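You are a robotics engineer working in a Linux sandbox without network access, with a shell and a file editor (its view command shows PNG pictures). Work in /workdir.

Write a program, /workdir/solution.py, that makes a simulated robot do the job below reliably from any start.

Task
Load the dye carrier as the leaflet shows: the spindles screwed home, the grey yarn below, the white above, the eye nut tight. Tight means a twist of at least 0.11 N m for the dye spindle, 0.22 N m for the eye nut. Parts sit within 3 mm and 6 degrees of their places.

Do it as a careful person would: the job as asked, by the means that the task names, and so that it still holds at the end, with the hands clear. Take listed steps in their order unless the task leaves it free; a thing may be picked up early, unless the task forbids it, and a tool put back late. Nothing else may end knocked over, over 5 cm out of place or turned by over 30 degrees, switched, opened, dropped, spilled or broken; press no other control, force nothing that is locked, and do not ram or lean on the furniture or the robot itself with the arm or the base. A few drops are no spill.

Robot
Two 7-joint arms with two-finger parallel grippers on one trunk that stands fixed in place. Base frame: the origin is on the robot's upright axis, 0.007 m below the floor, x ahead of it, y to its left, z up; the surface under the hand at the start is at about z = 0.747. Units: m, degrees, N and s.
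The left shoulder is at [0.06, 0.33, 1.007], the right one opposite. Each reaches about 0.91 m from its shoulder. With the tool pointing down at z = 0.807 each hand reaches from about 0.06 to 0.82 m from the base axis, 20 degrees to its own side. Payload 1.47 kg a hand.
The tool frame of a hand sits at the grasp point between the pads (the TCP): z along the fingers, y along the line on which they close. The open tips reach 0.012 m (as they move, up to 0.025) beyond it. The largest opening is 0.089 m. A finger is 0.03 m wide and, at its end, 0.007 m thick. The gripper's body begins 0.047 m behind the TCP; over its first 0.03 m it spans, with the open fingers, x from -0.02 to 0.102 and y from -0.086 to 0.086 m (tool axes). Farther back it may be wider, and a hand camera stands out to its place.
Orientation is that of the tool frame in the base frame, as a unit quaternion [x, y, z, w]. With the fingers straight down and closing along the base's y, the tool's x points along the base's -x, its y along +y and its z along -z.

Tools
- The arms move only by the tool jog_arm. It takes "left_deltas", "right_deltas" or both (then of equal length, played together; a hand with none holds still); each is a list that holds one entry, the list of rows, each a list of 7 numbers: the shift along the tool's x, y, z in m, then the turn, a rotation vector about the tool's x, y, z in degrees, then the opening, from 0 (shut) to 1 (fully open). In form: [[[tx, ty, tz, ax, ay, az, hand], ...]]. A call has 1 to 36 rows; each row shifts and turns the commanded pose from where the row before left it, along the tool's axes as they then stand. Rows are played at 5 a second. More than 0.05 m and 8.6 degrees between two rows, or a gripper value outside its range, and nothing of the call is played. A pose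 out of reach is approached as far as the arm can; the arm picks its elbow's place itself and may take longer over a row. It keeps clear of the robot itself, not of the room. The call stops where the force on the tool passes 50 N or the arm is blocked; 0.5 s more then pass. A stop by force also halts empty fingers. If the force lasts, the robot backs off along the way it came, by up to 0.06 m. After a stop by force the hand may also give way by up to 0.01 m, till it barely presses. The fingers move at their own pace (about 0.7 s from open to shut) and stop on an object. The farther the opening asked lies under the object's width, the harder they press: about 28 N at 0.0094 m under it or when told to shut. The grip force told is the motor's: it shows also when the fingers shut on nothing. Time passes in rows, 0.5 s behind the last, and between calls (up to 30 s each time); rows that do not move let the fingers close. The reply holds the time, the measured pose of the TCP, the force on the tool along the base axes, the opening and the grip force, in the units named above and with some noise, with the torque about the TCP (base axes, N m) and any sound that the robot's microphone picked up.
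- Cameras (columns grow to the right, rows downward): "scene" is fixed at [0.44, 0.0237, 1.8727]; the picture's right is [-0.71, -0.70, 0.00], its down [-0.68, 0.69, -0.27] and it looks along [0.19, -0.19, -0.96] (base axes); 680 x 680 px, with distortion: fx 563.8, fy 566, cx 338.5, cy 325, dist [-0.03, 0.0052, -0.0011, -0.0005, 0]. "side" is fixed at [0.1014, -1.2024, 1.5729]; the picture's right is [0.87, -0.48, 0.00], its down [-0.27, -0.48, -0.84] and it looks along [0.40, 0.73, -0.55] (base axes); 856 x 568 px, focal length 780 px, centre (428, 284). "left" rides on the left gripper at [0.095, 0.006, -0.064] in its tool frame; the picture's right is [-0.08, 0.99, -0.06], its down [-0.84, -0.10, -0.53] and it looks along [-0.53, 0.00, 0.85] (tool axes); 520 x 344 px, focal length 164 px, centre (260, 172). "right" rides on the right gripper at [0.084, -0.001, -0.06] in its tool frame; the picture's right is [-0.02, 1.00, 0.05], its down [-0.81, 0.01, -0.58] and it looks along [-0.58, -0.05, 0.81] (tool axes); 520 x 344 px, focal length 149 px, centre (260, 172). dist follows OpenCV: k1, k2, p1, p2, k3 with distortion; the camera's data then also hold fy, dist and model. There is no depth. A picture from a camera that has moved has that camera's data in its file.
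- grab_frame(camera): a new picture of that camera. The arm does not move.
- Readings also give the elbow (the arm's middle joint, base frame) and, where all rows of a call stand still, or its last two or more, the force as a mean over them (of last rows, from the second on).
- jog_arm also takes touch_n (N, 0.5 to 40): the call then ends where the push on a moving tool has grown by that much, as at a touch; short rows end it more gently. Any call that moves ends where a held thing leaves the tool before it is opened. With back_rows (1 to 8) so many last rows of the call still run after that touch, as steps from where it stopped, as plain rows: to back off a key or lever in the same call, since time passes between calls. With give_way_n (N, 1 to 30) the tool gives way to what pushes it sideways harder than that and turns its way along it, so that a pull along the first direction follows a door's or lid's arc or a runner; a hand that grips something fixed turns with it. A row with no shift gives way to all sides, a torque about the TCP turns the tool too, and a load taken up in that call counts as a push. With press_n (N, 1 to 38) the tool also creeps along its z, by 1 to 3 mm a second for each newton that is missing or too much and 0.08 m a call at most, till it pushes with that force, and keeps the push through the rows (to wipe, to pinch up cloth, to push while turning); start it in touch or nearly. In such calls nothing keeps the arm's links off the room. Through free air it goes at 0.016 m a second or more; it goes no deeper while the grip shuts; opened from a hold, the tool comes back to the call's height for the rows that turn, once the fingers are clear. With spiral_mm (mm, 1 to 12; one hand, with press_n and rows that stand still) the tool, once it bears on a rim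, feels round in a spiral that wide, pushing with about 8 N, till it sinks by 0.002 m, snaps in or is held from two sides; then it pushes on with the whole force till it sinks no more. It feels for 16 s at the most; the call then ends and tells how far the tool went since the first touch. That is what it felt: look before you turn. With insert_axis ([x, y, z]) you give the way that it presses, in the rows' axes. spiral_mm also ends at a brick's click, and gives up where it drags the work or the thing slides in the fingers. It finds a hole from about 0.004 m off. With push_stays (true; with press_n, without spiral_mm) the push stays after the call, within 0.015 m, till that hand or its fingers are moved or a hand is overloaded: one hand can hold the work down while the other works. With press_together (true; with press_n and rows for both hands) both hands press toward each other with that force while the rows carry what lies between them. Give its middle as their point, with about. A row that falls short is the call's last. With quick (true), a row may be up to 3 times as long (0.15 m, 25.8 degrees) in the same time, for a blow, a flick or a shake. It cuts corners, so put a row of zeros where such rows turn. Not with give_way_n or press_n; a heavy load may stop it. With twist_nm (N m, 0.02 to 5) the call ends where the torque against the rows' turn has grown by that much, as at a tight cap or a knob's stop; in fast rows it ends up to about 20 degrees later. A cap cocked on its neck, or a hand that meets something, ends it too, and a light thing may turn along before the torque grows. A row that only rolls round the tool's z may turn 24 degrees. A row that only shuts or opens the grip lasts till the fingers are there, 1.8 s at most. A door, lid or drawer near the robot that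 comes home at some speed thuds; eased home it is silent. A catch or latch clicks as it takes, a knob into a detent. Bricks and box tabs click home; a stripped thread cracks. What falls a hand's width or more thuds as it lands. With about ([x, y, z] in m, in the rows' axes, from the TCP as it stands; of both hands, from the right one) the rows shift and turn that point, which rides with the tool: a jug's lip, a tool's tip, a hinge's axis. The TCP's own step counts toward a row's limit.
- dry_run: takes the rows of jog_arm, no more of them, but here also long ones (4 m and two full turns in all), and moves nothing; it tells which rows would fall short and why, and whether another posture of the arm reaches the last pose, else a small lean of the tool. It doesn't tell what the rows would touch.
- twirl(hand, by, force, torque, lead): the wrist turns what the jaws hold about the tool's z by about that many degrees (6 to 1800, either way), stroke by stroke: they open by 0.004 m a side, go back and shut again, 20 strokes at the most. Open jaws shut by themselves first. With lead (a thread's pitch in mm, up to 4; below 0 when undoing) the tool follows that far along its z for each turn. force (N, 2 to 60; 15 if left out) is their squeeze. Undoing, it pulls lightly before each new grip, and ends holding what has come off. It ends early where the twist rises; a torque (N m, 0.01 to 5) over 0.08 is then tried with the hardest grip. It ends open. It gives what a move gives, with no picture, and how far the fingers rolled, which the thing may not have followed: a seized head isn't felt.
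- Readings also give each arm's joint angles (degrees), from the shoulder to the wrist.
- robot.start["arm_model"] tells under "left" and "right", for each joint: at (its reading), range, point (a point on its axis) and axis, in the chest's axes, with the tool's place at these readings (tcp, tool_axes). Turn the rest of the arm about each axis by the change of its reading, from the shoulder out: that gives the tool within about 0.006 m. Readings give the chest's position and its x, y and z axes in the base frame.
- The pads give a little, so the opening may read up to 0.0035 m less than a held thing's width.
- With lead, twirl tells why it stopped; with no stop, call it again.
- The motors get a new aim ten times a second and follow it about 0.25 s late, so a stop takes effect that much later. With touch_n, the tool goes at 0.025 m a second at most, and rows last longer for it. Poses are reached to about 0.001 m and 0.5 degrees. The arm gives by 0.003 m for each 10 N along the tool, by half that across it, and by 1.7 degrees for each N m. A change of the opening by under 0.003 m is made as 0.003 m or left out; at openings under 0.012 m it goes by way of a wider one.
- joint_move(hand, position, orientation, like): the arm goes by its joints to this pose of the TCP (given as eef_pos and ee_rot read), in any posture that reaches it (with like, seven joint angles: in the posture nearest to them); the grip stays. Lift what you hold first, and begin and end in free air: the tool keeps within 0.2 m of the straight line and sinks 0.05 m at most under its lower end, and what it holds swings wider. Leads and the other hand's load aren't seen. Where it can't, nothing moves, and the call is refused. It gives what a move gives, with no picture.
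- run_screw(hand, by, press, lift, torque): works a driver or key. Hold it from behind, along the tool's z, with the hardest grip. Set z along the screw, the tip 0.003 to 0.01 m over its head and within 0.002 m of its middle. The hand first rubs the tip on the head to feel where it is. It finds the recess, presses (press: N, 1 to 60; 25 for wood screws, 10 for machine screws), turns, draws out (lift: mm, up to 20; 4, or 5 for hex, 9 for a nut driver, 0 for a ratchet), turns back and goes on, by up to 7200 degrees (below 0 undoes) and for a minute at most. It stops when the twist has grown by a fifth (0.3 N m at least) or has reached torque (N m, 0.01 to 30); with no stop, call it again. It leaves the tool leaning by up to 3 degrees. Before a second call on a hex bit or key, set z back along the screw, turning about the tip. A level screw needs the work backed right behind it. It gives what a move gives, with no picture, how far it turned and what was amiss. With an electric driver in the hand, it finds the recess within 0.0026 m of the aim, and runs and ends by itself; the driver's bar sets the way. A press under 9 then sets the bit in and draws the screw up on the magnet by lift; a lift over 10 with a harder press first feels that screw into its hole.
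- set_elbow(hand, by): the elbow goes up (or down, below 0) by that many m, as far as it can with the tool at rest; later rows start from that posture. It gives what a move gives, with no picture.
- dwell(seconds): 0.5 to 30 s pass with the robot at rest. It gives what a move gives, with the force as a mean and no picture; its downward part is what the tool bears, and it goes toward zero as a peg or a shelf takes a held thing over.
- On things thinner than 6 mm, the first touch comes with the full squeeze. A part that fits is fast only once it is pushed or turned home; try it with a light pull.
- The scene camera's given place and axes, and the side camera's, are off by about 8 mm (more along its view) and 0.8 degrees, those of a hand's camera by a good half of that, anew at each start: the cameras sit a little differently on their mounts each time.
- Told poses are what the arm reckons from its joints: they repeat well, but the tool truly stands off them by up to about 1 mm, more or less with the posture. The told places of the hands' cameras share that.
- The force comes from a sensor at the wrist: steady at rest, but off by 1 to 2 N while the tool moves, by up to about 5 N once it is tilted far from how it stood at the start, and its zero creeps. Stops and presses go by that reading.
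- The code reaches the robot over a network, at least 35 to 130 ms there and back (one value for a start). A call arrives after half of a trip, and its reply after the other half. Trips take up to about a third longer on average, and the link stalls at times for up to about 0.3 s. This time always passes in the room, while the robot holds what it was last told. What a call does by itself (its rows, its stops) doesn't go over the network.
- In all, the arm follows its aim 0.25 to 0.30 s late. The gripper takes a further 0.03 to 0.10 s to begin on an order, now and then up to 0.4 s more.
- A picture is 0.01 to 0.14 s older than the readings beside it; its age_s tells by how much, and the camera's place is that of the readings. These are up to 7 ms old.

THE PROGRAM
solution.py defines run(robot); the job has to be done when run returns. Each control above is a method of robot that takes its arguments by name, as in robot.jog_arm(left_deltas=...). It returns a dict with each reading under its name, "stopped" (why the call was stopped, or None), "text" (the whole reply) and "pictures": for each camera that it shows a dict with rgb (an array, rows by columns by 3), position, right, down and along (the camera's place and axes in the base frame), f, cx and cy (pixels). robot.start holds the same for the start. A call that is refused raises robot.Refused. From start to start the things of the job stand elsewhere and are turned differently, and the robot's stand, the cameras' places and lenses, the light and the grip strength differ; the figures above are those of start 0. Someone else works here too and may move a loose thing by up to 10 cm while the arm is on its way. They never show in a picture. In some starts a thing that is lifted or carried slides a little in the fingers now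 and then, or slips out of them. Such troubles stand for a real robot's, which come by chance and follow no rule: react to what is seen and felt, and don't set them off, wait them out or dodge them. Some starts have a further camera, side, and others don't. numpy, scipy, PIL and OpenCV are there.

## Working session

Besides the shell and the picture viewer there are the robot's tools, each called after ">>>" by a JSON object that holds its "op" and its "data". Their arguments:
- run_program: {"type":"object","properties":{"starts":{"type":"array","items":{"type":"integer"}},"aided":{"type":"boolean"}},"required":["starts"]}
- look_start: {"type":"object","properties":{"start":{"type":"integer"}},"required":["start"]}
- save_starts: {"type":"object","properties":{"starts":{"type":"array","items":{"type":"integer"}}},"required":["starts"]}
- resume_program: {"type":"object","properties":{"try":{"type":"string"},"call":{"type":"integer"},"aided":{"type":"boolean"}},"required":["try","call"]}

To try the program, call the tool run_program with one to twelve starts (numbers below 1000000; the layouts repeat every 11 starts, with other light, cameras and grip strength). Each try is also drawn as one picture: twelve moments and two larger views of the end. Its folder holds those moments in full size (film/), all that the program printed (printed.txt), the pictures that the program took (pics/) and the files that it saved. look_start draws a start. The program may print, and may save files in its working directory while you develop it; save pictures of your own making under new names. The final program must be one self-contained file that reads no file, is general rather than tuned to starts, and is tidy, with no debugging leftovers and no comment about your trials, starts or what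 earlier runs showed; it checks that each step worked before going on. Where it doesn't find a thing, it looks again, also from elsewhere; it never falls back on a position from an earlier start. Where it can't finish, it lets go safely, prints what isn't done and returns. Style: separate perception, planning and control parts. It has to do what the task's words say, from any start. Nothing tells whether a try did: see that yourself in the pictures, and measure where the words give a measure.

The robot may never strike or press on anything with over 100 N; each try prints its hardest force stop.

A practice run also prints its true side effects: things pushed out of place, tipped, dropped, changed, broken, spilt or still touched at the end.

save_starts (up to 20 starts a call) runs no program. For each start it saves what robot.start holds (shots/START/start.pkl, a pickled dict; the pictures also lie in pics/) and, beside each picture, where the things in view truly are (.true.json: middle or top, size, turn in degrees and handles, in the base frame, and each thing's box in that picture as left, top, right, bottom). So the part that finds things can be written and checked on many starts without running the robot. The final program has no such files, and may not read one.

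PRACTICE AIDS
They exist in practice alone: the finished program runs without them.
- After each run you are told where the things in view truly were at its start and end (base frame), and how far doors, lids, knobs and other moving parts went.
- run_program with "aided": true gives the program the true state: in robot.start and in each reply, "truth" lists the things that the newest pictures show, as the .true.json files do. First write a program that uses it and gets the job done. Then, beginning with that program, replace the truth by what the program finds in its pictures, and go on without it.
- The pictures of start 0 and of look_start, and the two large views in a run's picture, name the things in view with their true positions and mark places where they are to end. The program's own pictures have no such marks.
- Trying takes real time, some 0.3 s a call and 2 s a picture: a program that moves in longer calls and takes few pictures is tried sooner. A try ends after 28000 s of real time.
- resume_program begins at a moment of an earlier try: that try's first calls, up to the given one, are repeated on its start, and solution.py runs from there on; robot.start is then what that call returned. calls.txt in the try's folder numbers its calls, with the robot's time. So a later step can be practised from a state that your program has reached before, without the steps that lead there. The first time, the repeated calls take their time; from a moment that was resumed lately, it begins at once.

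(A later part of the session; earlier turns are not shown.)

>>> {"op": "run_program", "data": {"starts": [68,69,70,71,72,73,74,75,76,77,78,79], "aided": true}}

```text
start 68: the program ran to its end; ended at 1655 s after 940 calls; force stops 0; side effects: none; picture: runs/045_start68/film.png
truly, at the start (base frame, m): carrier base middle [0.668, -0.059, 0.829], turned 40.0 degrees; grey trial package middle [0.475, -0.112, 0.763], turned 152.0 degrees; white trial package middle [0.582, -0.36, 0.763], turned -121.0 degrees; package spacer middle [0.488, 0.248, 0.745], turned -176.0 degrees; sealing cone middle [0.7, -0.324, 0.747], turned 82.0 degrees; grey trial package middle [0.593, 0.431, 0.763], turned -102.0 degrees; white trial package middle [0.732, 0.309, 0.763], turned -5.0 degrees; package spacer middle [0.801, 0.171, 0.745], turned -179.0 degrees; sealing cone middle [0.477, -0.212, 0.747], turned -94.0 degrees; grey trial package middle [0.813, 0.384, 0.763], turned -158.0 degrees; white trial package middle [0.662, -0.236, 0.763], turned -19.0 degrees; package spacer middle [0.59, 0.256, 0.745], turned -55.0 degrees; sealing cone middle [0.698, -0.387, 0.747], turned -116.0 degrees; star plate middle [0.812, -0.4, 0.757], turned -92.0 degrees; thick washer middle [0.565, -0.194, 0.745], turned 108.0 degrees; dye spindle middle [0.846, -0.055, 0.753], turned -8.0 degrees
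truly, at the end (base frame, m): carrier base middle [0.566, -0.013, 0.829], turned 41.0 degrees; grey trial package middle [0.625, -0.001, 0.801], turned 134.0 degrees; white trial package middle [0.526, 0.033, 0.854], turned -130.0 degrees; package spacer middle [0.625, 0.0, 0.828], turned 178.0 degrees; sealing cone middle [0.547, -0.07, 0.883], turned 133.0 degrees; grey trial package middle [0.526, 0.032, 0.801], turned -7.0 degrees; white trial package middle [0.625, -0.001, 0.854], turned -14.0 degrees; package spacer middle [0.546, -0.07, 0.828], turned 115.0 degrees; sealing cone middle [0.625, -0.001, 0.883], turned -57.0 degrees; grey trial package middle [0.546, -0.07, 0.801], turned 115.0 degrees; white trial package middle [0.547, -0.07, 0.854], turned 2.0 degrees; package spacer middle [0.526, 0.033, 0.828], turned -83.0 degrees; sealing cone middle [0.526, 0.033, 0.883], turned -75.0 degrees; star plate middle [0.581, -0.01, 0.893], turned -79.0 degrees; thick washer middle [0.566, -0.012, 0.9], turned 129.0 degrees; dye spindle middle [0.546, -0.07, 0.83], turned 112.0 degrees
Trouble: the dye spindle didn't meet its thread.
Trouble: the sealing cone slipped out of the right hand.
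The carrier is loaded.

start 69: the program ran to its end; ended at 333 s after 139 calls; force stops 0; side effects: none; picture: runs/045_start69/film.png
truly, at the start (base frame, m): carrier base middle [0.65, 0.069, 0.822], turned -84.0 degrees; grey trial package middle [0.796, 0.371, 0.757], turned 17.0 degrees; white trial package middle [0.67, -0.073, 0.757], turned -1.0 degrees; package spacer middle [0.541, 0.46, 0.74], turned -104.0 degrees; sealing cone middle [0.532, -0.136, 0.742], turned -12.0 degrees; grey trial package middle [0.742, -0.112, 0.757], turned 103.0 degrees; white trial package middle [0.782, 0.072, 0.757], turned -146.0 degrees; package spacer middle [0.546, -0.054, 0.74], turned -77.0 degrees; sealing cone middle [0.615, -0.341, 0.742], turned -57.0 degrees; grey trial package middle [0.427, 0.221, 0.757], turned 167.0 degrees; white trial package middle [0.503, 0.277, 0.757], turned 145.0 degrees; package spacer middle [0.779, 0.161, 0.74], turned -62.0 degrees; sealing cone middle [0.642, -0.453, 0.742], turned -26.0 degrees; star plate middle [0.753, -0.323, 0.752], turned -83.0 degrees; thick washer middle [0.596, 0.325, 0.739], turned 109.0 degrees; dye spindle middle [0.584, 0.464, 0.747], turned -166.0 degrees
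truly, at the end (base frame, m): carrier base middle [0.488, 0.077, 0.822], turned -80.0 degrees; grey trial package middle [0.796, 0.371, 0.757], turned 17.0 degrees; white trial package middle [0.67, -0.073, 0.757], turned -1.0 degrees; package spacer middle [0.541, 0.46, 0.74], turned -104.0 degrees; sealing cone middle [0.532, -0.136, 0.742], turned -12.0 degrees; grey trial package middle [0.742, -0.112, 0.757], turned 103.0 degrees; white trial package middle [0.782, 0.072, 0.757], turned -146.0 degrees; package spacer middle [0.546, -0.054, 0.74], turned -77.0 degrees; sealing cone middle [0.615, -0.341, 0.742], turned -57.0 degrees; grey trial package middle [0.427, 0.221, 0.757], turned 167.0 degrees; white trial package middle [0.503, 0.277, 0.757], turned 145.0 degrees; package spacer middle [0.779, 0.161, 0.74], turned -62.0 degrees; sealing cone middle [0.642, -0.453, 0.742], turned -26.0 degrees; star plate middle [0.753, -0.323, 0.752], turned -83.0 degrees; thick washer middle [0.596, 0.325, 0.739], turned 109.0 degrees; dye spindle middle [0.584, 0.464, 0.747], turned -166.0 degrees
Trouble: the base isn't where it was.
Trouble: the base isn't where it was.
Trouble: the base isn't where it was.
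Trouble: the base isn't where it was.
Trouble: the base isn't where it was.
Trouble: the base isn't where it was.
Not done: the base within reach, spindle 1 started, spindle 1 screwed home, spindle 1 tight, spindle 2 started, spindle 2 screwed home, spindle 2 tight, spindle 3 started, spindle 3 screwed home, spindle 3 tight, grey package 1 on, grey package 2 on, grey package 3 on, package spacer 1 on, package spacer 2 on, package spacer 3 on, white package 1 on, white package 2 on, white package 3 on, sealing cone 1 on, sealing cone 2 on, sealing cone 3 on, star plate on, thick washer on, eye nut started, eye nut tight.

start 70: the program ran to its end; ended at 1442 s after 842 calls; force stops 0; side effects: none; picture: runs/045_start70/film.png
truly, at the start (base frame, m): carrier base middle [0.511, -0.063, 0.834], turned -97.0 degrees; grey trial package middle [0.724, 0.553, 0.77], turned -179.0 degrees; white trial package middle [0.35, -0.134, 0.77], turned -162.0 degrees; package spacer middle [0.521, -0.245, 0.753], turned 72.0 degrees; sealing cone middle [0.736, 0.429, 0.755], turned 51.0 degrees; grey trial package middle [0.356, -0.335, 0.77], turned 34.0 degrees; white trial package middle [0.556, 0.352, 0.77], turned -71.0 degrees; package spacer middle [0.542, 0.517, 0.753], turned 59.0 degrees; sealing cone middle [0.608, -0.218, 0.755], turned 108.0 degrees; grey trial package middle [0.728, 0.309, 0.77], turned 70.0 degrees; white trial package middle [0.723, -0.042, 0.77], turned 58.0 degrees; package spacer middle [0.721, -0.182, 0.753], turned -165.0 degrees; sealing cone middle [0.817, 0.068, 0.755], turned 18.0 degrees; star plate middle [0.714, -0.341, 0.765], turned -91.0 degrees; thick washer middle [0.886, 0.245, 0.752], turned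 103.0 degrees; dye spindle middle [0.565, 0.118, 0.76], turned -77.0 degrees
truly, at the end (base frame, m): carrier base middle [0.511, -0.063, 0.834], turned -97.0 degrees; grey trial package middle [0.569, -0.071, 0.807], turned 126.0 degrees; white trial package middle [0.488, -0.01, 0.859], turned -127.0 degrees; package spacer middle [0.475, -0.11, 0.833], turned -35.0 degrees; sealing cone middle [0.475, -0.11, 0.887], turned -46.0 degrees; grey trial package middle [0.489, -0.01, 0.807], turned 127.0 degrees; white trial package middle [0.475, -0.109, 0.859], turned -170.0 degrees; package spacer middle [0.488, -0.009, 0.833], turned 127.0 degrees; sealing cone middle [0.488, -0.01, 0.887], turned 171.0 degrees; grey trial package middle [0.476, -0.11, 0.807], turned -26.0 degrees; white trial package middle [0.568, -0.071, 0.859], turned 23.0 degrees; package spacer middle [0.569, -0.071, 0.833], turned -151.0 degrees; sealing cone middle [0.569, -0.071, 0.887], turned 31.0 degrees; star plate middle [0.526, -0.065, 0.896], turned -98.0 degrees; thick washer middle [0.511, -0.064, 0.902], turned 91.0 degrees; dye spindle middle [0.569, -0.071, 0.835], turned 110.0 degrees
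Trouble: the left hand shut to 14 mm, not on 28 mm.
The carrier is loaded.

start 71: the program ran to its end; ended at 1581 s after 903 calls; force stops 0; side effects: none; picture: runs/045_start71/film.png
truly, at the start (base frame, m): carrier base middle [0.643, 0.049, 0.831], turned -97.0 degrees; grey trial package middle [0.702, -0.172, 0.762], turned 40.0 degrees; white trial package middle [0.482, 0.293, 0.762], turned 132.0 degrees; package spacer middle [0.788, 0.097, 0.743], turned -161.0 degrees; sealing cone middle [0.822, -0.207, 0.745], turned 24.0 degrees; grey trial package middle [0.465, -0.051, 0.762], turned 122.0 degrees; white trial package middle [0.479, 0.157, 0.762], turned -78.0 degrees; package spacer middle [0.561, 0.303, 0.743], turned 68.0 degrees; sealing cone middle [0.526, -0.282, 0.745], turned -100.0 degrees; grey trial package middle [0.612, 0.367, 0.762], turned 158.0 degrees; white trial package middle [0.808, 0.218, 0.762], turned 121.0 degrees; package spacer middle [0.905, 0.336, 0.743], turned 123.0 degrees; sealing cone middle [0.734, 0.388, 0.745], turned 83.0 degrees; star plate middle [0.782, -0.353, 0.755], turned -94.0 degrees; thick washer middle [0.707, -0.258, 0.743], turned 158.0 degrees; dye spindle middle [0.69, 0.461, 0.751], turned -15.0 degrees
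truly, at the end (base frame, m): carrier base middle [0.569, 0.011, 0.831], turned -100.0 degrees; grey trial package middle [0.527, -0.037, 0.801], turned -76.0 degrees; white trial package middle [0.529, -0.038, 0.857], turned 133.0 degrees; package spacer middle [0.528, -0.038, 0.829], turned 121.0 degrees; sealing cone middle [0.631, 0.0, 0.887], turned 54.0 degrees; grey trial package middle [0.548, 0.071, 0.801], turned -156.0 degrees; white trial package middle [0.547, 0.07, 0.857], turned -108.0 degrees; package spacer middle [0.546, 0.071, 0.829], turned 153.0 degrees; sealing cone middle [0.528, -0.037, 0.887], turned -48.0 degrees; grey trial package middle [0.632, 0.001, 0.801], turned 179.0 degrees; white trial package middle [0.631, 0.0, 0.857], turned 151.0 degrees; package spacer middle [0.631, 0.001, 0.829], turned 134.0 degrees; sealing cone middle [0.547, 0.07, 0.887], turned 53.0 degrees; star plate middle [0.584, 0.009, 0.898], turned -101.0 degrees; thick washer middle [0.569, 0.012, 0.905], turned 167.0 degrees; dye spindle middle [0.631, 0.0, 0.832], turned -74.0 degrees
Trouble: the white package isn't where it was.
The carrier is loaded.

start 72: the program ran to its end; ended at 1604 s after 898 calls; force stops 0; side effects: none; picture: runs/045_start72/film.png
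truly, at the start (base frame, m): carrier base middle [0.698, 0.161, 0.833], turned -173.0 degrees; grey trial package middle [0.734, -0.012, 0.764], turned 27.0 degrees; white trial package middle [0.535, 0.368, 0.764], turned -171.0 degrees; package spacer middle [0.495, 0.549, 0.745], turned 158.0 degrees; sealing cone middle [0.757, 0.471, 0.747], turned -71.0 degrees; grey trial package middle [0.594, -0.133, 0.764], turned 139.0 degrees; white trial package middle [0.452, -0.003, 0.764], turned 62.0 degrees; package spacer middle [0.824, 0.556, 0.745], turned -26.0 degrees; sealing cone middle [0.468, -0.289, 0.747], turned 135.0 degrees; grey trial package middle [0.305, 0.434, 0.764], turned -99.0 degrees; white trial package middle [0.416, 0.407, 0.764], turned 16.0 degrees; package spacer middle [0.606, -0.027, 0.745], turned 110.0 degrees; sealing cone middle [0.532, -0.11, 0.747], turned -105.0 degrees; star plate middle [0.738, -0.296, 0.757], turned -76.0 degrees; thick washer middle [0.67, -0.233, 0.745], turned 161.0 degrees; dye spindle middle [0.496, 0.171, 0.753], turned -168.0 degrees
truly, at the end (base frame, m): carrier base middle [0.496, 0.072, 0.833], turned -177.0 degrees; grey trial package middle [0.499, 0.009, 0.803], turned -53.0 degrees; white trial package middle [0.44, 0.101, 0.859], turned 122.0 degrees; package spacer middle [0.548, 0.106, 0.831], turned 153.0 degrees; sealing cone middle [0.499, 0.009, 0.889], turned -129.0 degrees; grey trial package middle [0.439, 0.101, 0.803], turned -113.0 degrees; white trial package middle [0.499, 0.009, 0.859], turned 94.0 degrees; package spacer middle [0.499, 0.008, 0.831], turned -126.0 degrees; sealing cone middle [0.548, 0.106, 0.889], turned 122.0 degrees; grey trial package middle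 [0.549, 0.107, 0.803], turned -90.0 degrees; white trial package middle [0.548, 0.106, 0.859], turned 29.0 degrees; package spacer middle [0.44, 0.101, 0.831], turned -31.0 degrees; sealing cone middle [0.44, 0.101, 0.889], turned -117.0 degrees; star plate middle [0.51, 0.08, 0.9], turned -58.0 degrees; thick washer middle [0.496, 0.072, 0.906], turned -136.0 degrees; dye spindle middle [0.549, 0.106, 0.834], turned 138.0 degrees
Trouble: the grey package isn't where it was.
Trouble: the eye nut slipped out of the left hand.
The carrier is loaded.

start 73: the program ran to its end; ended at 1494 s after 864 calls; force stops 0; side effects: none; picture: runs/045_start73/film.png
truly, at the start (base frame, m): carrier base middle [0.688, -0.105, 0.833], turned 65.0 degrees; grey trial package middle [0.799, -0.259, 0.769], turned 128.0 degrees; white trial package middle [0.471, 0.011, 0.769], turned -33.0 degrees; package spacer middle [0.703, -0.393, 0.751], turned 26.0 degrees; sealing cone middle [0.623, 0.273, 0.753], turned 116.0 degrees; grey trial package middle [0.786, 0.057, 0.769], turned -165.0 degrees; white trial package middle [0.574, -0.291, 0.769], turned 179.0 degrees; package spacer middle [0.44, -0.212, 0.751], turned 175.0 degrees; sealing cone middle [0.687, -0.54, 0.753], turned 141.0 degrees; grey trial package middle [0.586, -0.505, 0.769], turned 81.0 degrees; white trial package middle [0.514, 0.137, 0.769], turned -128.0 degrees; package spacer middle [0.757, 0.202, 0.751], turned -105.0 degrees; sealing cone middle [0.486, 0.321, 0.753], turned 146.0 degrees; star plate middle [0.763, -0.461, 0.763], turned -88.0 degrees; thick washer middle [0.542, -0.431, 0.75], turned 110.0 degrees; dye spindle middle [0.541, -0.122, 0.759],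 turned 162.0 degrees
truly, at the end (base frame, m): carrier base middle [0.486, -0.073, 0.833], turned 59.0 degrees; grey trial package middle [0.486, -0.132, 0.806], turned 62.0 degrees; white trial package middle [0.436, -0.043, 0.858], turned -60.0 degrees; package spacer middle [0.486, -0.132, 0.832], turned -24.0 degrees; sealing cone middle [0.436, -0.043, 0.887], turned 54.0 degrees; grey trial package middle [0.435, -0.042, 0.806], turned 39.0 degrees; white trial package middle [0.538, -0.044, 0.858], turned -171.0 degrees; package spacer middle [0.538, -0.044, 0.832], turned -167.0 degrees; sealing cone middle [0.485, -0.132, 0.887], turned -148.0 degrees; grey trial package middle [0.539, -0.044, 0.806], turned 106.0 degrees; white trial package middle [0.485, -0.132, 0.858], turned 162.0 degrees; package spacer middle [0.436, -0.042, 0.832], turned 82.0 degrees; sealing cone middle [0.538, -0.044, 0.887], turned 135.0 degrees; star plate middle [0.499, -0.066, 0.897], turned -61.0 degrees; thick washer middle [0.486, -0.073, 0.903], turned 119.0 degrees; dye spindle middle [0.539, -0.044, 0.835], turned -115.0 degrees
The carrier is loaded.

start 74: the program ran to its end; ended at 669 s after 309 calls; force stops 0; side effects: none; picture: runs/045_start74/film.png
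truly, at the start (base frame, m): carrier base middle [0.746, -0.149, 0.829], turned 71.0 degrees; grey trial package middle [0.72, 0.11, 0.758], turned 21.0 degrees; white trial package middle [0.505, 0.253, 0.758], turned -178.0 degrees; package spacer middle [0.622, -0.542, 0.739], turned -11.0 degrees; sealing cone middle [0.715, -0.313, 0.741], turned 105.0 degrees; grey trial package middle [0.52, -0.118, 0.758], turned -110.0 degrees; white trial package middle [0.448, -0.066, 0.758], turned -58.0 degrees; package spacer middle [0.722, 0.202, 0.739], turned 25.0 degrees; sealing cone middle [0.47, 0.148, 0.741], turned -61.0 degrees; grey trial package middle [0.566, -0.468, 0.758], turned 67.0 degrees; white trial package middle [0.622, -0.363, 0.758], turned 77.0 degrees; package spacer middle [0.557, -0.217, 0.739], turned -118.0 degrees; sealing cone middle [0.602, 0.089, 0.741], turned 86.0 degrees; star plate middle [0.803, -0.557, 0.751], turned -87.0 degrees; thick washer middle [0.714, -0.393, 0.738], turned -141.0 degrees; dye spindle middle [0.83, 0.171, 0.747], turned 177.0 degrees
truly, at the end (base frame, m): carrier base middle [0.444, -0.128, 0.829], turned 74.0 degrees; grey trial package middle [0.72, 0.11, 0.758], turned 21.0 degrees; white trial package middle [0.505, 0.253, 0.758], turned -178.0 degrees; package spacer middle [0.622, -0.542, 0.739], turned -11.0 degrees; sealing cone middle [0.715, -0.313, 0.741], turned 105.0 degrees; grey trial package middle [0.438, -0.442, 0.758], turned -152.0 degrees; white trial package middle [0.379, 0.087, 0.758], turned -39.0 degrees; package spacer middle [0.722, 0.202, 0.739], turned 25.0 degrees; sealing cone middle [0.47, 0.148, 0.741], turned -61.0 degrees; grey trial package middle [0.566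, -0.468, 0.758], turned 67.0 degrees; white trial package middle [0.622, -0.363, 0.758], turned 77.0 degrees; package spacer middle [0.497, -0.344, 0.739], turned -132.0 degrees; sealing cone middle [0.602, 0.089, 0.741], turned 86.0 degrees; star plate middle [0.803, -0.557, 0.751], turned -87.0 degrees; thick washer middle [0.714, -0.393, 0.738], turned -141.0 degrees; dye spindle middle [0.381, -0.11, 0.83], turned -180.0 degrees
Trouble: the left arm has no clear way.
Trouble: the left arm has no clear way.
Trouble: the left arm has no clear way.
Trouble: the left arm has no clear way.
Trouble: the left arm has no clear way.
Trouble: the left arm has no clear way.
Not done: spindle 2 tight, spindle 3 started, spindle 3 screwed home, spindle 3 tight, grey package 1 on, grey package 2 on, grey package 3 on, package spacer 1 on, package spacer 2 on, package spacer 3 on, white package 1 on, white package 2 on, white package 3 on, sealing cone 1 on, sealing cone 2 on, sealing cone 3 on, star plate on, thick washer on, eye nut started, eye nut tight.

start 75: the program ran to its end; ended at 1607 s after 899 calls; force stops 0; side effects: none; picture: runs/045_start75/film.png
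truly, at the start (base frame, m): carrier base middle [0.637, -0.085, 0.816], turned -75.0 degrees; grey trial package middle [0.805, 0.264, 0.752], turned -21.0 degrees; white trial package middle [0.697, -0.233, 0.752], turned -94.0 degrees; package spacer middle [0.447, 0.105, 0.735], turned -43.0 degrees; sealing cone middle [0.892, -0.372, 0.737], turned 112.0 degrees; grey trial package middle [0.465, -0.095, 0.752], turned -25.0 degrees; white trial package middle [0.526, -0.483, 0.752], turned -120.0 degrees; package spacer middle [0.78, -0.35, 0.735], turned 153.0 degrees; sealing cone middle [0.719, 0.173, 0.737], turned 49.0 degrees; grey trial package middle [0.398, 0.014, 0.752], turned -35.0 degrees; white trial package middle [0.493, -0.019, 0.752], turned 35.0 degrees; package spacer middle [0.595, -0.296, 0.735], turned 173.0 degrees; sealing cone middle [0.626, 0.366, 0.737], turned 84.0 degrees; star plate middle [0.739, -0.509, 0.747], turned -99.0 degrees; thick washer middle [0.8, -0.265, 0.734], turned 62.0 degrees; dye spindle middle [0.5, 0.386, 0.742], turned -176.0 degrees
truly, at the end (base frame, m): carrier base middle [0.484, -0.086, 0.816], turned -72.0 degrees; grey trial package middle [0.472, -0.143, 0.788], turned -95.0 degrees; white trial package middle [0.472, -0.143, 0.84], turned -36.0 degrees; package spacer middle [0.54, -0.068, 0.814], turned -8.0 degrees; sealing cone middle [0.472, -0.143, 0.868], turned 170.0 degrees; grey trial package middle [0.54, -0.067, 0.788], turned -27.0 degrees; white trial package middle [0.44, -0.047, 0.84], turned -102.0 degrees; package spacer middle [0.471, -0.144, 0.814], turned 79.0 degrees; sealing cone middle [0.441, -0.046, 0.868], turned 16.0 degrees; grey trial package middle [0.44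, -0.046, 0.788], turned -17.0 degrees; white trial package middle [0.539, -0.068, 0.84], turned 3.0 degrees; package spacer middle [0.44, -0.047, 0.814], turned -79.0 degrees; sealing cone middle [0.54, -0.067, 0.868], turned 81.0 degrees; star plate middle [0.498, -0.08, 0.878], turned -72.0 degrees; thick washer middle [0.484, -0.085, 0.884], turned 59.0 degrees; dye spindle middle [0.54, -0.067, 0.817], turned -93.0 degrees
The carrier is loaded.

start 76: the program ran to its end; ended at 1493 s after 868 calls; force stops 0; side effects: none; picture: runs/045_start76/film.png
truly, at the start (base frame, m): carrier base middle [0.741, -0.17, 0.828], turned -84.0 degrees; grey trial package middle [0.503, -0.425, 0.765], turned -167.0 degrees; white trial package middle [0.704, -0.305, 0.765], turned -124.0 degrees; package spacer middle [0.508, 0.172, 0.748], turned -96.0 degrees; sealing cone middle [0.403, -0.499, 0.75], turned 23.0 degrees; grey trial package middle [0.627, 0.176, 0.765], turned -79.0 degrees; white trial package middle [0.414, -0.134, 0.765], turned -19.0 degrees; package spacer middle [0.908, -0.343, 0.748], turned -101.0 degrees; sealing cone middle [0.51, -0.211, 0.75], turned -39.0 degrees; grey trial package middle [0.789, 0.035, 0.765], turned -81.0 degrees; white trial package middle [0.475, 0.075, 0.765], turned -103.0 degrees; package spacer middle [0.754, 0.168, 0.748], turned -21.0 degrees; sealing cone middle [0.395, 0.227, 0.75], turned -83.0 degrees; star plate middle [0.789, -0.441, 0.76], turned -91.0 degrees; thick washer middle [0.566, -0.074, 0.747], turned 36.0 degrees; dye spindle middle [0.868, 0.316, 0.755], turned -123.0 degrees
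truly, at the end (base frame, m): carrier base middle [0.502, -0.066, 0.828], turned -80.0 degrees; grey trial package middle [0.56, -0.057, 0.801], turned -140.0 degrees; white trial package middle [0.465, -0.022, 0.853], turned -133.0 degrees; package spacer middle [0.56, -0.056, 0.827], turned -93.0 degrees; sealing cone middle [0.559, -0.056, 0.881], turned 33.0 degrees; grey trial package middle [0.465, -0.021, 0.801], turned 42.0 degrees; white trial package middle [0.559, -0.057, 0.853], turned -17.0 degrees; package spacer middle [0.482, -0.121, 0.827], turned 177.0 degrees; sealing cone middle [0.465, -0.022, 0.881], turned -9.0 degrees; grey trial package middle [0.482, -0.121, 0.801], turned -140.0 degrees; white trial package middle [0.483, -0.121, 0.853], turned -123.0 degrees; package spacer middle [0.465, -0.022, 0.827], turned 23.0 degrees; sealing cone middle [0.483, -0.121, 0.881], turned 177.0 degrees; star plate middle [0.517, -0.064, 0.89], turned -80.0 degrees; thick washer middle [0.502, -0.067, 0.896], turned 76.0 degrees; dye spindle middle [0.482, -0.121, 0.83], turned 1.0 degrees
The carrier is loaded.

start 77: the program ran to its end; ended at 1653 s after 941 calls; force stops 0; side effects: none; picture: runs/045_start77/film.png
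truly, at the start (base frame, m): carrier base middle [0.716, -0.155, 0.836], turned 36.0 degrees; grey trial package middle [0.55, 0.154, 0.77], turned 141.0 degrees; white trial package middle [0.756, -0.358, 0.77], turned 83.0 degrees; package spacer middle [0.635, -0.406, 0.751], turned 79.0 degrees; sealing cone middle [0.476, -0.366, 0.753], turned -107.0 degrees; grey trial package middle [0.473, 0.287, 0.77], turned 71.0 degrees; white trial package middle [0.563, -0.471, 0.77], turned -132.0 degrees; package spacer middle [0.554, 0.27, 0.751], turned -117.0 degrees; sealing cone middle [0.842, 0.182, 0.753], turned 169.0 degrees; grey trial package middle [0.717, 0.186, 0.77], turned 60.0 degrees; white trial package middle [0.638, -0.574, 0.77], turned 92.0 degrees; package spacer middle [0.505, -0.211, 0.751], turned -65.0 degrees; sealing cone middle [0.867, -0.515, 0.753], turned -155.0 degrees; star plate middle [0.77, -0.483, 0.763], turned -75.0 degrees; thick washer middle [0.633, 0.3, 0.751], turned 169.0 degrees; dye spindle middle [0.814, 0.245, 0.759], turned 74.0 degrees
truly, at the end (base frame, m): carrier base middle [0.482, -0.072, 0.836], turned 42.0 degrees; grey trial package middle [0.441, -0.025, 0.807], turned -89.0 degrees; white trial package middle [0.463, -0.13, 0.862], turned 175.0 degrees; package spacer middle [0.463, -0.129, 0.834], turned 10.0 degrees; sealing cone middle [0.542, -0.059, 0.891], turned -55.0 degrees; grey trial package middle [0.542, -0.06, 0.807], turned 101.0 degrees; white trial package middle [0.542, -0.059, 0.862], turned -119.0 degrees; package spacer middle [0.542, -0.059, 0.834], turned -121.0 degrees; sealing cone middle [0.441, -0.026, 0.891], turned 111.0 degrees; grey trial package middle [0.463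, -0.129, 0.807], turned -9.0 degrees; white trial package middle [0.442, -0.026, 0.862], turned -145.0 degrees; package spacer middle [0.441, -0.026, 0.834], turned 79.0 degrees; sealing cone middle [0.463, -0.129, 0.891], turned -113.0 degrees; star plate middle [0.498, -0.069, 0.901], turned -79.0 degrees; thick washer middle [0.483, -0.071, 0.907], turned 160.0 degrees; dye spindle middle [0.441, -0.026, 0.837], turned -74.0 degrees
Trouble: the left hand shut to 39 mm, not on 53 mm.
Trouble: there is no way to take a star plate.
The carrier is loaded.

start 78: the program ran to its end; ended at 1632 s after 929 calls; force stops 0; side effects: none; picture: runs/045_start78/film.png
truly, at the start (base frame, m): carrier base middle [0.679, 0.078, 0.832], turned -87.0 degrees; grey trial package middle [0.857, 0.155, 0.769], turned 122.0 degrees; white trial package middle [0.606, -0.154, 0.769], turned 158.0 degrees; package spacer middle [0.762, -0.087, 0.751], turned 91.0 degrees; sealing cone middle [0.564, -0.11, 0.753], turned 33.0 degrees; grey trial package middle [0.469, -0.014, 0.769], turned 55.0 degrees; white trial package middle [0.542, 0.464, 0.769], turned 20.0 degrees; package spacer middle [0.667, 0.449, 0.751], turned -115.0 degrees; sealing cone middle [0.507, 0.249, 0.753], turned -17.0 degrees; grey trial package middle [0.859, 0.005, 0.769], turned 30.0 degrees; white trial package middle [0.758, 0.445, 0.769], turned 83.0 degrees; package spacer middle [0.745, -0.369, 0.751], turned 69.0 degrees; sealing cone middle [0.608, -0.296, 0.753], turned 32.0 degrees; star plate middle [0.746, -0.316, 0.764], turned -111.0 degrees; thick washer middle [0.685, 0.562, 0.751], turned 177.0 degrees; dye spindle middle [0.636, 0.446, 0.763],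 turned 127.0 degrees
truly, at the end (base frame, m): carrier base middle [0.543, 0.028, 0.832], turned -89.0 degrees; grey trial package middle [0.513, 0.077, 0.805], turned -130.0 degrees; white trial package middle [0.601, 0.028, 0.857], turned 138.0 degrees; package spacer middle [0.515, -0.023, 0.831], turned -25.0 degrees; sealing cone middle [0.513, 0.078, 0.884], turned 45.0 degrees; grey trial package middle [0.601, 0.029, 0.805], turned 1.0 degrees; white trial package middle [0.513, 0.078, 0.857], turned -70.0 degrees; package spacer middle [0.601, 0.028, 0.831], turned -125.0 degrees; sealing cone middle [0.602, 0.029, 0.884], turned -36.0 degrees; grey trial package middle [0.514, -0.023, 0.805], turned -159.0 degrees; white trial package middle [0.515, -0.024, 0.857], turned -4.0 degrees; package spacer middle [0.513, 0.077, 0.831], turned 82.0 degrees; sealing cone middle [0.514, -0.023, 0.884], turned 52.0 degrees; star plate middle [0.558, 0.028, 0.894], turned -89.0 degrees; thick washer middle [0.543, 0.027, 0.9], turned 167.0 degrees; dye spindle middle [0.514, -0.023, 0.833], turned -24.0 degrees
Trouble: the right hand shut to 37 mm, not on 51 mm.
The carrier is loaded.

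start 79: the program ran to its end; ended at 1571 s after 882 calls; force stops 0; side effects: none; picture: runs/045_start79/film.png
truly, at the start (base frame, m): carrier base middle [0.668, -0.059, 0.829], turned 40.0 degrees; grey trial package middle [0.475, -0.112, 0.763], turned 152.0 degrees; white trial package middle [0.582, -0.36, 0.763], turned -121.0 degrees; package spacer middle [0.488, 0.248, 0.745], turned -176.0 degrees; sealing cone middle [0.7, -0.324, 0.747], turned 82.0 degrees; grey trial package middle [0.593, 0.431, 0.763], turned -102.0 degrees; white trial package middle [0.732, 0.309, 0.763], turned -5.0 degrees; package spacer middle [0.801, 0.171, 0.745], turned -179.0 degrees; sealing cone middle [0.477, -0.212, 0.747], turned -94.0 degrees; grey trial package middle [0.813, 0.384, 0.763], turned -158.0 degrees; white trial package middle [0.662, -0.236, 0.763], turned -19.0 degrees; package spacer middle [0.59, 0.256, 0.745], turned -55.0 degrees; sealing cone middle [0.698, -0.387, 0.747], turned -116.0 degrees; star plate middle [0.812, -0.4, 0.757], turned -92.0 degrees; thick washer middle [0.565, -0.194, 0.745], turned 108.0 degrees; dye spindle middle [0.846, -0.055, 0.753], turned -8.0 degrees
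truly, at the end (base frame, m): carrier base middle [0.545, 0.001, 0.829], turned 41.0 degrees; grey trial package middle [0.506, 0.046, 0.801], turned -125.0 degrees; white trial package middle [0.505, 0.046, 0.854], turned -29.0 degrees; package spacer middle [0.604, 0.012, 0.828], turned -133.0 degrees; sealing cone middle [0.525, -0.056, 0.883], turned 112.0 degrees; grey trial package middle [0.604, 0.012, 0.801], turned -109.0 degrees; white trial package middle [0.604, 0.012, 0.854], turned -14.0 degrees; package spacer middle [0.525, -0.057, 0.828], turned 111.0 degrees; sealing cone middle [0.604, 0.013, 0.883], turned -143.0 degrees; grey trial package middle [0.525, -0.056, 0.801], turned 113.0 degrees; white trial package middle [0.526, -0.056, 0.854], turned 22.0 degrees; package spacer middle [0.506, 0.047, 0.828], turned 64.0 degrees; sealing cone middle [0.505, 0.046, 0.883], turned -76.0 degrees; star plate middle [0.561, 0.003, 0.893], turned -79.0 degrees; thick washer middle [0.545, 0.0, 0.9], turned 150.0 degrees; dye spindle middle [0.525, -0.057, 0.83], turned 112.0 degrees
The carrier is loaded.
```

```bash
cd /workdir; ./tm 45 69 0 75 | cut -c1-150 | head -50; grep SURVEY runs/045_start69/trace.txt | cut -c1-120 | head -3; echo; ./tm 45 74 292 310; echo; grep -n -B8 "no way to take a star" runs/045_start77/trace.txt | grep -v joint_move | cut -c1-170
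```

```text
CHECKPOINT 0 step 0 touch_table 
4 PIC 0 scene _ps2/survey
7 30.0 l touch/probe/open 0.3998 -0.0882 0.856 F 0.0 0.1 -0.1 w 0.0 q7 -0.2 
8 31.0 l touch/probe/move 0.4004 -0.0888 0.8066 F -0.1 0.0 0.3 w 0.0 q7 -0.2 
9 33.9 l touch/probe/feel 0.3995 -0.0883 0.7597 F 0.2 -0.2 0.7 w 0.0 q7 0.0  ST 11: TOUCH
10 34.7 l touch/probe/move 0.3994 -0.0883 0.763 F 0.0 0.1 0.0 w 0.0 q7 0.0 
11 36.0 l touch/probe/feel 0.4 -0.0882 0.7599 F 0.1 -0.1 0.3 w 0.0 q7 0.0  ST 4: TOUCH
12 37.5 l touch/probe/move 0.3996 -0.0878 0.8556 F -0.1 0.0 -0.2 w 0.0 q7 0.2 
   TOUCH [0.4, -0.0884, 0.742] rise -6.4
14 41.6 l touch/probe/move 0.4004 0.0492 0.8061 F 0.0 -0.2 0.0 w 0.0 q7 -0.5 
15 44.6 l touch/probe/feel 0.4002 0.049 0.7599 F 0.0 -0.1 0.0 w 0.0 q7 -0.3  ST 12: TOUCH
16 45.4 l touch/probe/move 0.4001 0.0488 0.7627 F -0.1 -0.1 -0.2 w 0.0 q7 -0.3 
17 46.9 l touch/probe/feel 0.4002 0.0489 0.7599 F -0.2 0.0 0.2 w 0.0 q7 -0.3  ST 4: TOUCH
18 48.3 l touch/probe/move 0.3996 0.0492 0.856 F -0.2 0.0 -0.2 w 0.0 q7 -0.4 
   TOUCH [0.4, 0.0491, 0.742] rise -6.4
CHECKPOINT 18 step 1 bring_base 
21 PIC 1 left look_at_base/look_from/look
   SEE False  m=[0.6414, 0.0781, 0.8208] yaw=6.1  sc=0.89 moved [0.0, 0.0, 0.0] err [-8.6, 9.1, -1.2]
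23 PIC 2 left look_at_base/look_from/look
   SEE False  m=[0.6414, 0.0781, 0.8208] yaw=6.1  sc=0.89 moved [0.0, 0.0, 0.0] err [-8.6, 9.1, -1.2]
25 PIC 3 left look_at_base/look_from/look
   SEE True  m=[0.6483, 0.063, 0.8208] yaw=6.1  sc=0.89 moved [6.9, -15.1, -0.0] err [-1.7, -6.0, -1.2]
26 60.1 r bring_base/slide_base/open 0.093 -0.7044 1.0581 F 0.4 0.0 -0.5 w 0.0519 q7 0.6 
31 73.9 r bring_base/slide_base/feel 0.6483 0.0587 0.8276 F 0.3 0.1 0.6 w 0.0519 q7 -126.4 
32 75.5 r slide_base/grip/shuts_on 0.6488 0.0584 0.8276 F 3.4 1.4 0.3 w 0.0168 q7 -126.4 
33 82.9 r bring_base/slide_base 0.487 0.0705 0.826 F 11.3 -1.6 0.1 w 0.0168 q7 -146.6 
34 85.8 r bring_base/slide_base/open 0.4871 0.0712 0.8259 F 0.6 0.2 0.2 w 0.0516 q7 -146.6 
35 87.4 r bring_base/slide_base/move 0.4741 0.0259 0.8829 F 0.4 0.8 0.4 w 0.0516 q7 -139.0 
36 88.5 r bring_base/slide_base/move 0.4825 0.021 0.8814 F 0.3 0.4 0.6 w 0.0516 q7 -138.6 
41 PIC 4 left look_at_base/look_from/look
   SEE False  m=[0.4874, 0.074, 0.8208] yaw=6.1  sc=0.89 moved [0.0, 0.0, 0.0] err [-0.6, -3.0, -1.2]
43 PIC 5 left look_at_base/look_from/look
   SEE False  m=[0.4874, 0.074, 0.8208] yaw=6.1  sc=0.89 moved [0.0, 0.0, 0.0] err [-0.6, -3.0, -1.2]
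45 PIC 6 left look_at_base/look_from/look
   SEE False  m=[0.4874, 0.074, 0.8208] yaw=6.1  sc=0.89 moved [0.0, 0.0, 0.0] err [-0.6, -3.0, -1.2]
47 PIC 7 left look_at_base/look_from/look
   SEE False  m=[0.4874, 0.074, 0.8208] yaw=6.1  sc=0.89 moved [0.0, 0.0, 0.0] err [-0.6, -3.0, -1.2]
49 PIC 8 left look_at_base/look_from/look
   SEE False  m=[0.4874, 0.074, 0.8208] yaw=6.1  sc=0.89 moved [0.0, 0.0, 0.0] err [-0.6, -3.0, -1.2]
51 PIC 9 left look_at_base/look_from/look
   SEE False  m=[0.4874, 0.074, 0.8208] yaw=6.1  sc=0.89 moved [0.0, 0.0, 0.0] err [-0.6, -3.0, -1.2]
MISHAP the base isn't where it was
55 PIC 10 scene _ps2/survey
58 PIC 11 left look_at_base/look_from/look
   SEE False  m=[0.4862, 0.069, 0.8209] yaw=10.6  sc=0.85 moved [0.0, 0.0, 0.0] err [-1.8, -8.0, -1.1]
60 PIC 12 left look_at_base/look_from/look
   SEE False  m=[0.4862, 0.069, 0.8209] yaw=10.6  sc=0.85 moved [0.0, 0.0, 0.0] err [-1.8, -8.0, -1.1]
62 PIC 13 left look_at_base/look_from/look
   SEE False  m=[0.4862, 0.069, 0.8209] yaw=10.6  sc=0.85 moved [0.0, 0.0, 0.0] err [-1.8, -8.0, -1.1]
64 PIC 14 left look_at_base/look_from/look
   SURVEY base(0.64,0.08,0.89) spacer(0.53,0.47,0.98) spacer(0.77,0.17,0.97) spacer(0.54,-0.04,0.97) washer(0.59,0.33,0.
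   SURVEY base(0.49,0.07,0.85) washer(0.60,0.32,0.96) spacer(0.54,0.45,0.96) spacer(0.55,-0.06,0.95) spacer(0.78,0.15,0.
   SURVEY base(0.49,0.07,0.84) washer(0.60,0.32,0.96) spacer(0.54,0.45,0.96) spacer(0.55,-0.06,0.95) spacer(0.78,0.15,0.

292 567.8 r run_spindle_down/open 0.3809 -0.1093 0.8924 F 0.5 -0.3 -0.6 w 0.0288 q7 -162.6 
293 568.7 r run_spindle_down/roll 0.3809 -0.1092 0.8924 F 0.3 -0.7 -1.0 w 0.0288 q7 -165.8 
294 569.7 r run_spindle_down/grip/shuts_on 0.3809 -0.1093 0.8924 F 0.2 -0.8 -0.9 w 0.0167 q7 -165.7 
295 570.7 r run_spindle_down/roll 0.381 -0.1092 0.8924 F 0.5 -0.2 -0.8 w 0.0165 q7 -159.5  ST 2: the torque grew by the amount asked
296 571.7 r run_spindle_down/open 0.381 -0.1092 0.8924 F 0.4 -0.4 -1.0 w 0.0288 q7 -159.5 
297 572.9 r run_spindle_down/check_height/move 0.3806 -0.1094 0.9544 F 0.5 -0.6 -0.7 w 0.0288 q7 -159.6 
298 574.0 r touch/probe/open 0.3806 -0.1094 0.9544 F 0.5 -0.7 -0.7 w 0.0 q7 -159.6 
299 574.8 r touch/probe/move 0.3821 -0.1095 0.9479 F 0.6 -0.5 0.0 w 0.0 q7 -159.7 
300 577.6 r touch/probe/feel 0.3822 -0.1093 0.934 F 0.2 -0.7 -0.1 w 0.0 q7 -159.7  ST 11: TOUCH
301 578.8 r touch/probe/move 0.3823 -0.1092 0.9979 F 0.5 -0.5 -1.0 w 0.0 q7 -159.7 
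   TOUCH [0.3822, -0.109, 0.9089] rise 0.8
CHECKPOINT 301 step 7 tighten_spindle 
302 584.9 l tighten_spindle/open 0.0926 0.7045 1.0584 F 0.0 -0.6 -0.1 w 0.0517 q7 0.9 
MISHAP the left arm has no clear way
305 PIC 28 scene _ps2/survey
MISHAP the left arm has no clear way
306 PIC 29 scene _ps2/survey
MISHAP the left arm has no clear way
307 PIC 30 scene _ps2/survey
MISHAP the left arm has no clear way
308 PIC 31 scene _ps2/survey
MISHAP the left arm has no clear way
309 PIC 32 scene _ps2/survey
MISHAP the left arm has no clear way

912-771 1360.7 r pick/grip/shuts_on 0.6538 -0.3271 0.7726 F -0.4 0.3 0.6 T -0.08 -0.02 -0.02 w 0.0179 q7 31.9 
913-772 1362.5 r shift/pick/move 0.6532 -0.3273 0.8484 F 0.0 0.1 -1.0 T 0.03 0.04 0.01 w 0.0179 q7 32.0 
915-774 1364.7 r shift/lay_down/move 0.6533 -0.3272 0.8273 F 0.1 0.0 -1.2 T 0.06 0.07 0.01 w 0.0179 q7 31.9 
916-775 1367.5 r shift/lay_down/feel 0.6536 -0.3272 0.7751 F 0.0 0.2 -1.0 T 0.02 0.03 0.02 w 0.0179 q7 31.8 
917-776 1369.1 r shift/lay_down/feel 0.6538 -0.3272 0.7723 F 0.3 0.1 0.2 T 0.01 -0.05 0.02 w 0.0179 q7 31.7  stopped in row 5 (right hand): TOUCH
918-777 1370.2 r shift/lay_down/open 0.6539 -0.3272 0.7723 F 0.1 0.2 0.7 T 0.0 0.01 0.01 w 0.0296 q7 31.8 
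919-778 1371.6 r shift/lay_down/move 0.6535 -0.3273 0.8469 F 0.0 0.3 0.6 T -0.02 0.0 0.0 w 0.0296 q7 31.9 
920:MISHAP there is no way to take a star plate
```

```bash
cd /workdir && cat dev/dbg.py; sed -n '/^class Router/,$p' src/50_arm.py
```

```text
import sys; sys.path.insert(0,'/workdir/dev')
from lib import *
CARRIER=CARRIERS[3]
import pickle, json, time, glob
from view import mosaic
np.set_printoptions(precision=4,suppress=True,linewidth=170)
def rgb_of(view): return np.clip(np.exp(view.tone)-8,0,255).astype(np.uint8)
def draw(view,things,k=3,crop=None,size=130,rgb=None,covers=None,gamma=1):
    im=rgb_of(view) if rgb is None else rgb
    if gamma!=1: im=(255*(im/255.)**gamma).astype(np.uint8)
    im=cv2.resize(im,None,fx=k,fy=k,interpolation=cv2.INTER_CUBIC)
    cols=[(255,0,0),(0,255,0),(0,255,255),(255,0,255),(255,255,0)]
    for i,t in enumerate(things):
        for p in view.outline(t,covers)[1]:
            x,y=np.rint((p+.5)*k-.5).astype(int); im[y:y+2,x:x+2]=cols[i%5]
    if crop is not None:
        c=(view.project(crop)+.5)*k
        im=cv2.getRectSubPix(im,(int(size*k),int(size*k)),(float(round(c[0]))+.5,float(round(c[1]))+.5))
    return im
def desc(t): return f"{t.kind.name[:14]} p={t.pose.p} yaw={bearing(t.pose.x):.1f} z={np.round(t.pose.z,3)} s={t.scale:.4f} sc={t.score:.2f}"
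KINDS={k.name:k for k in (BASE,SPINDLE,GREY,SPACER,WHITE,CONE,STAR,WASHER,NUT,RACK,BLOCK,LEAFLET)}
def unpk(t): return Thing(KINDS[t[0]],Pose(t[2],t[3]),t[4])
def load(n,s='*'):
    L=pickle.load(open(glob.glob(f'/workdir/runs/{n:03d}_start{s}/log.pkl')[0],'rb'))
    for e in L: e['pic']['rgb']=cv2.imdecode(np.frombuffer(e['png'],np.uint8),1)
    return L
def tool(e,h=None):
    h=h or e['cam']; return Pose(e['state'][h+'_eef_pos'],Rotation.from_quat(e['state'][h+'_ee_rot']).as_matrix())
def mkview(e,mount=None):
    if e['cam'] in('scene','side'):
        v=View(e['pic']); v.table_tone=v.tone_at(TABLE_MIDDLE); return v
    hulls=np.array([Box(a,b).hulls[0] for a,b in gripper_boxes(e['state'][e['cam']+'_width'])])
    v=View(e['pic'],mount or Pose(*e['mount']),placed_hulls(hulls,tool(e),grown=.001),e['tone'])
    if e['tone'] is None: v.table_tone=v.tone_at(TABLE_MIDDLE)
    return v
import lib as _lib
_lib.CARRIER=BASE
class FakeLink:
    def __init__(s): s.readings={}
def ck(n,s,call):
    d=glob.glob(f'/workdir/runs/{n:03d}_start{s}')[0]; L=FakeLink()
    class U(pickle.Unpickler):
        def persistent_load(s,k): return L if k=='link' else getattr(_lib,k)
    W=Job.__new__(Job); W.__dict__.update(U(open(f'{d}/ck/{call}.pkl','rb')).load()); L.readings=getattr(W,'_readings',{}); return W
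```

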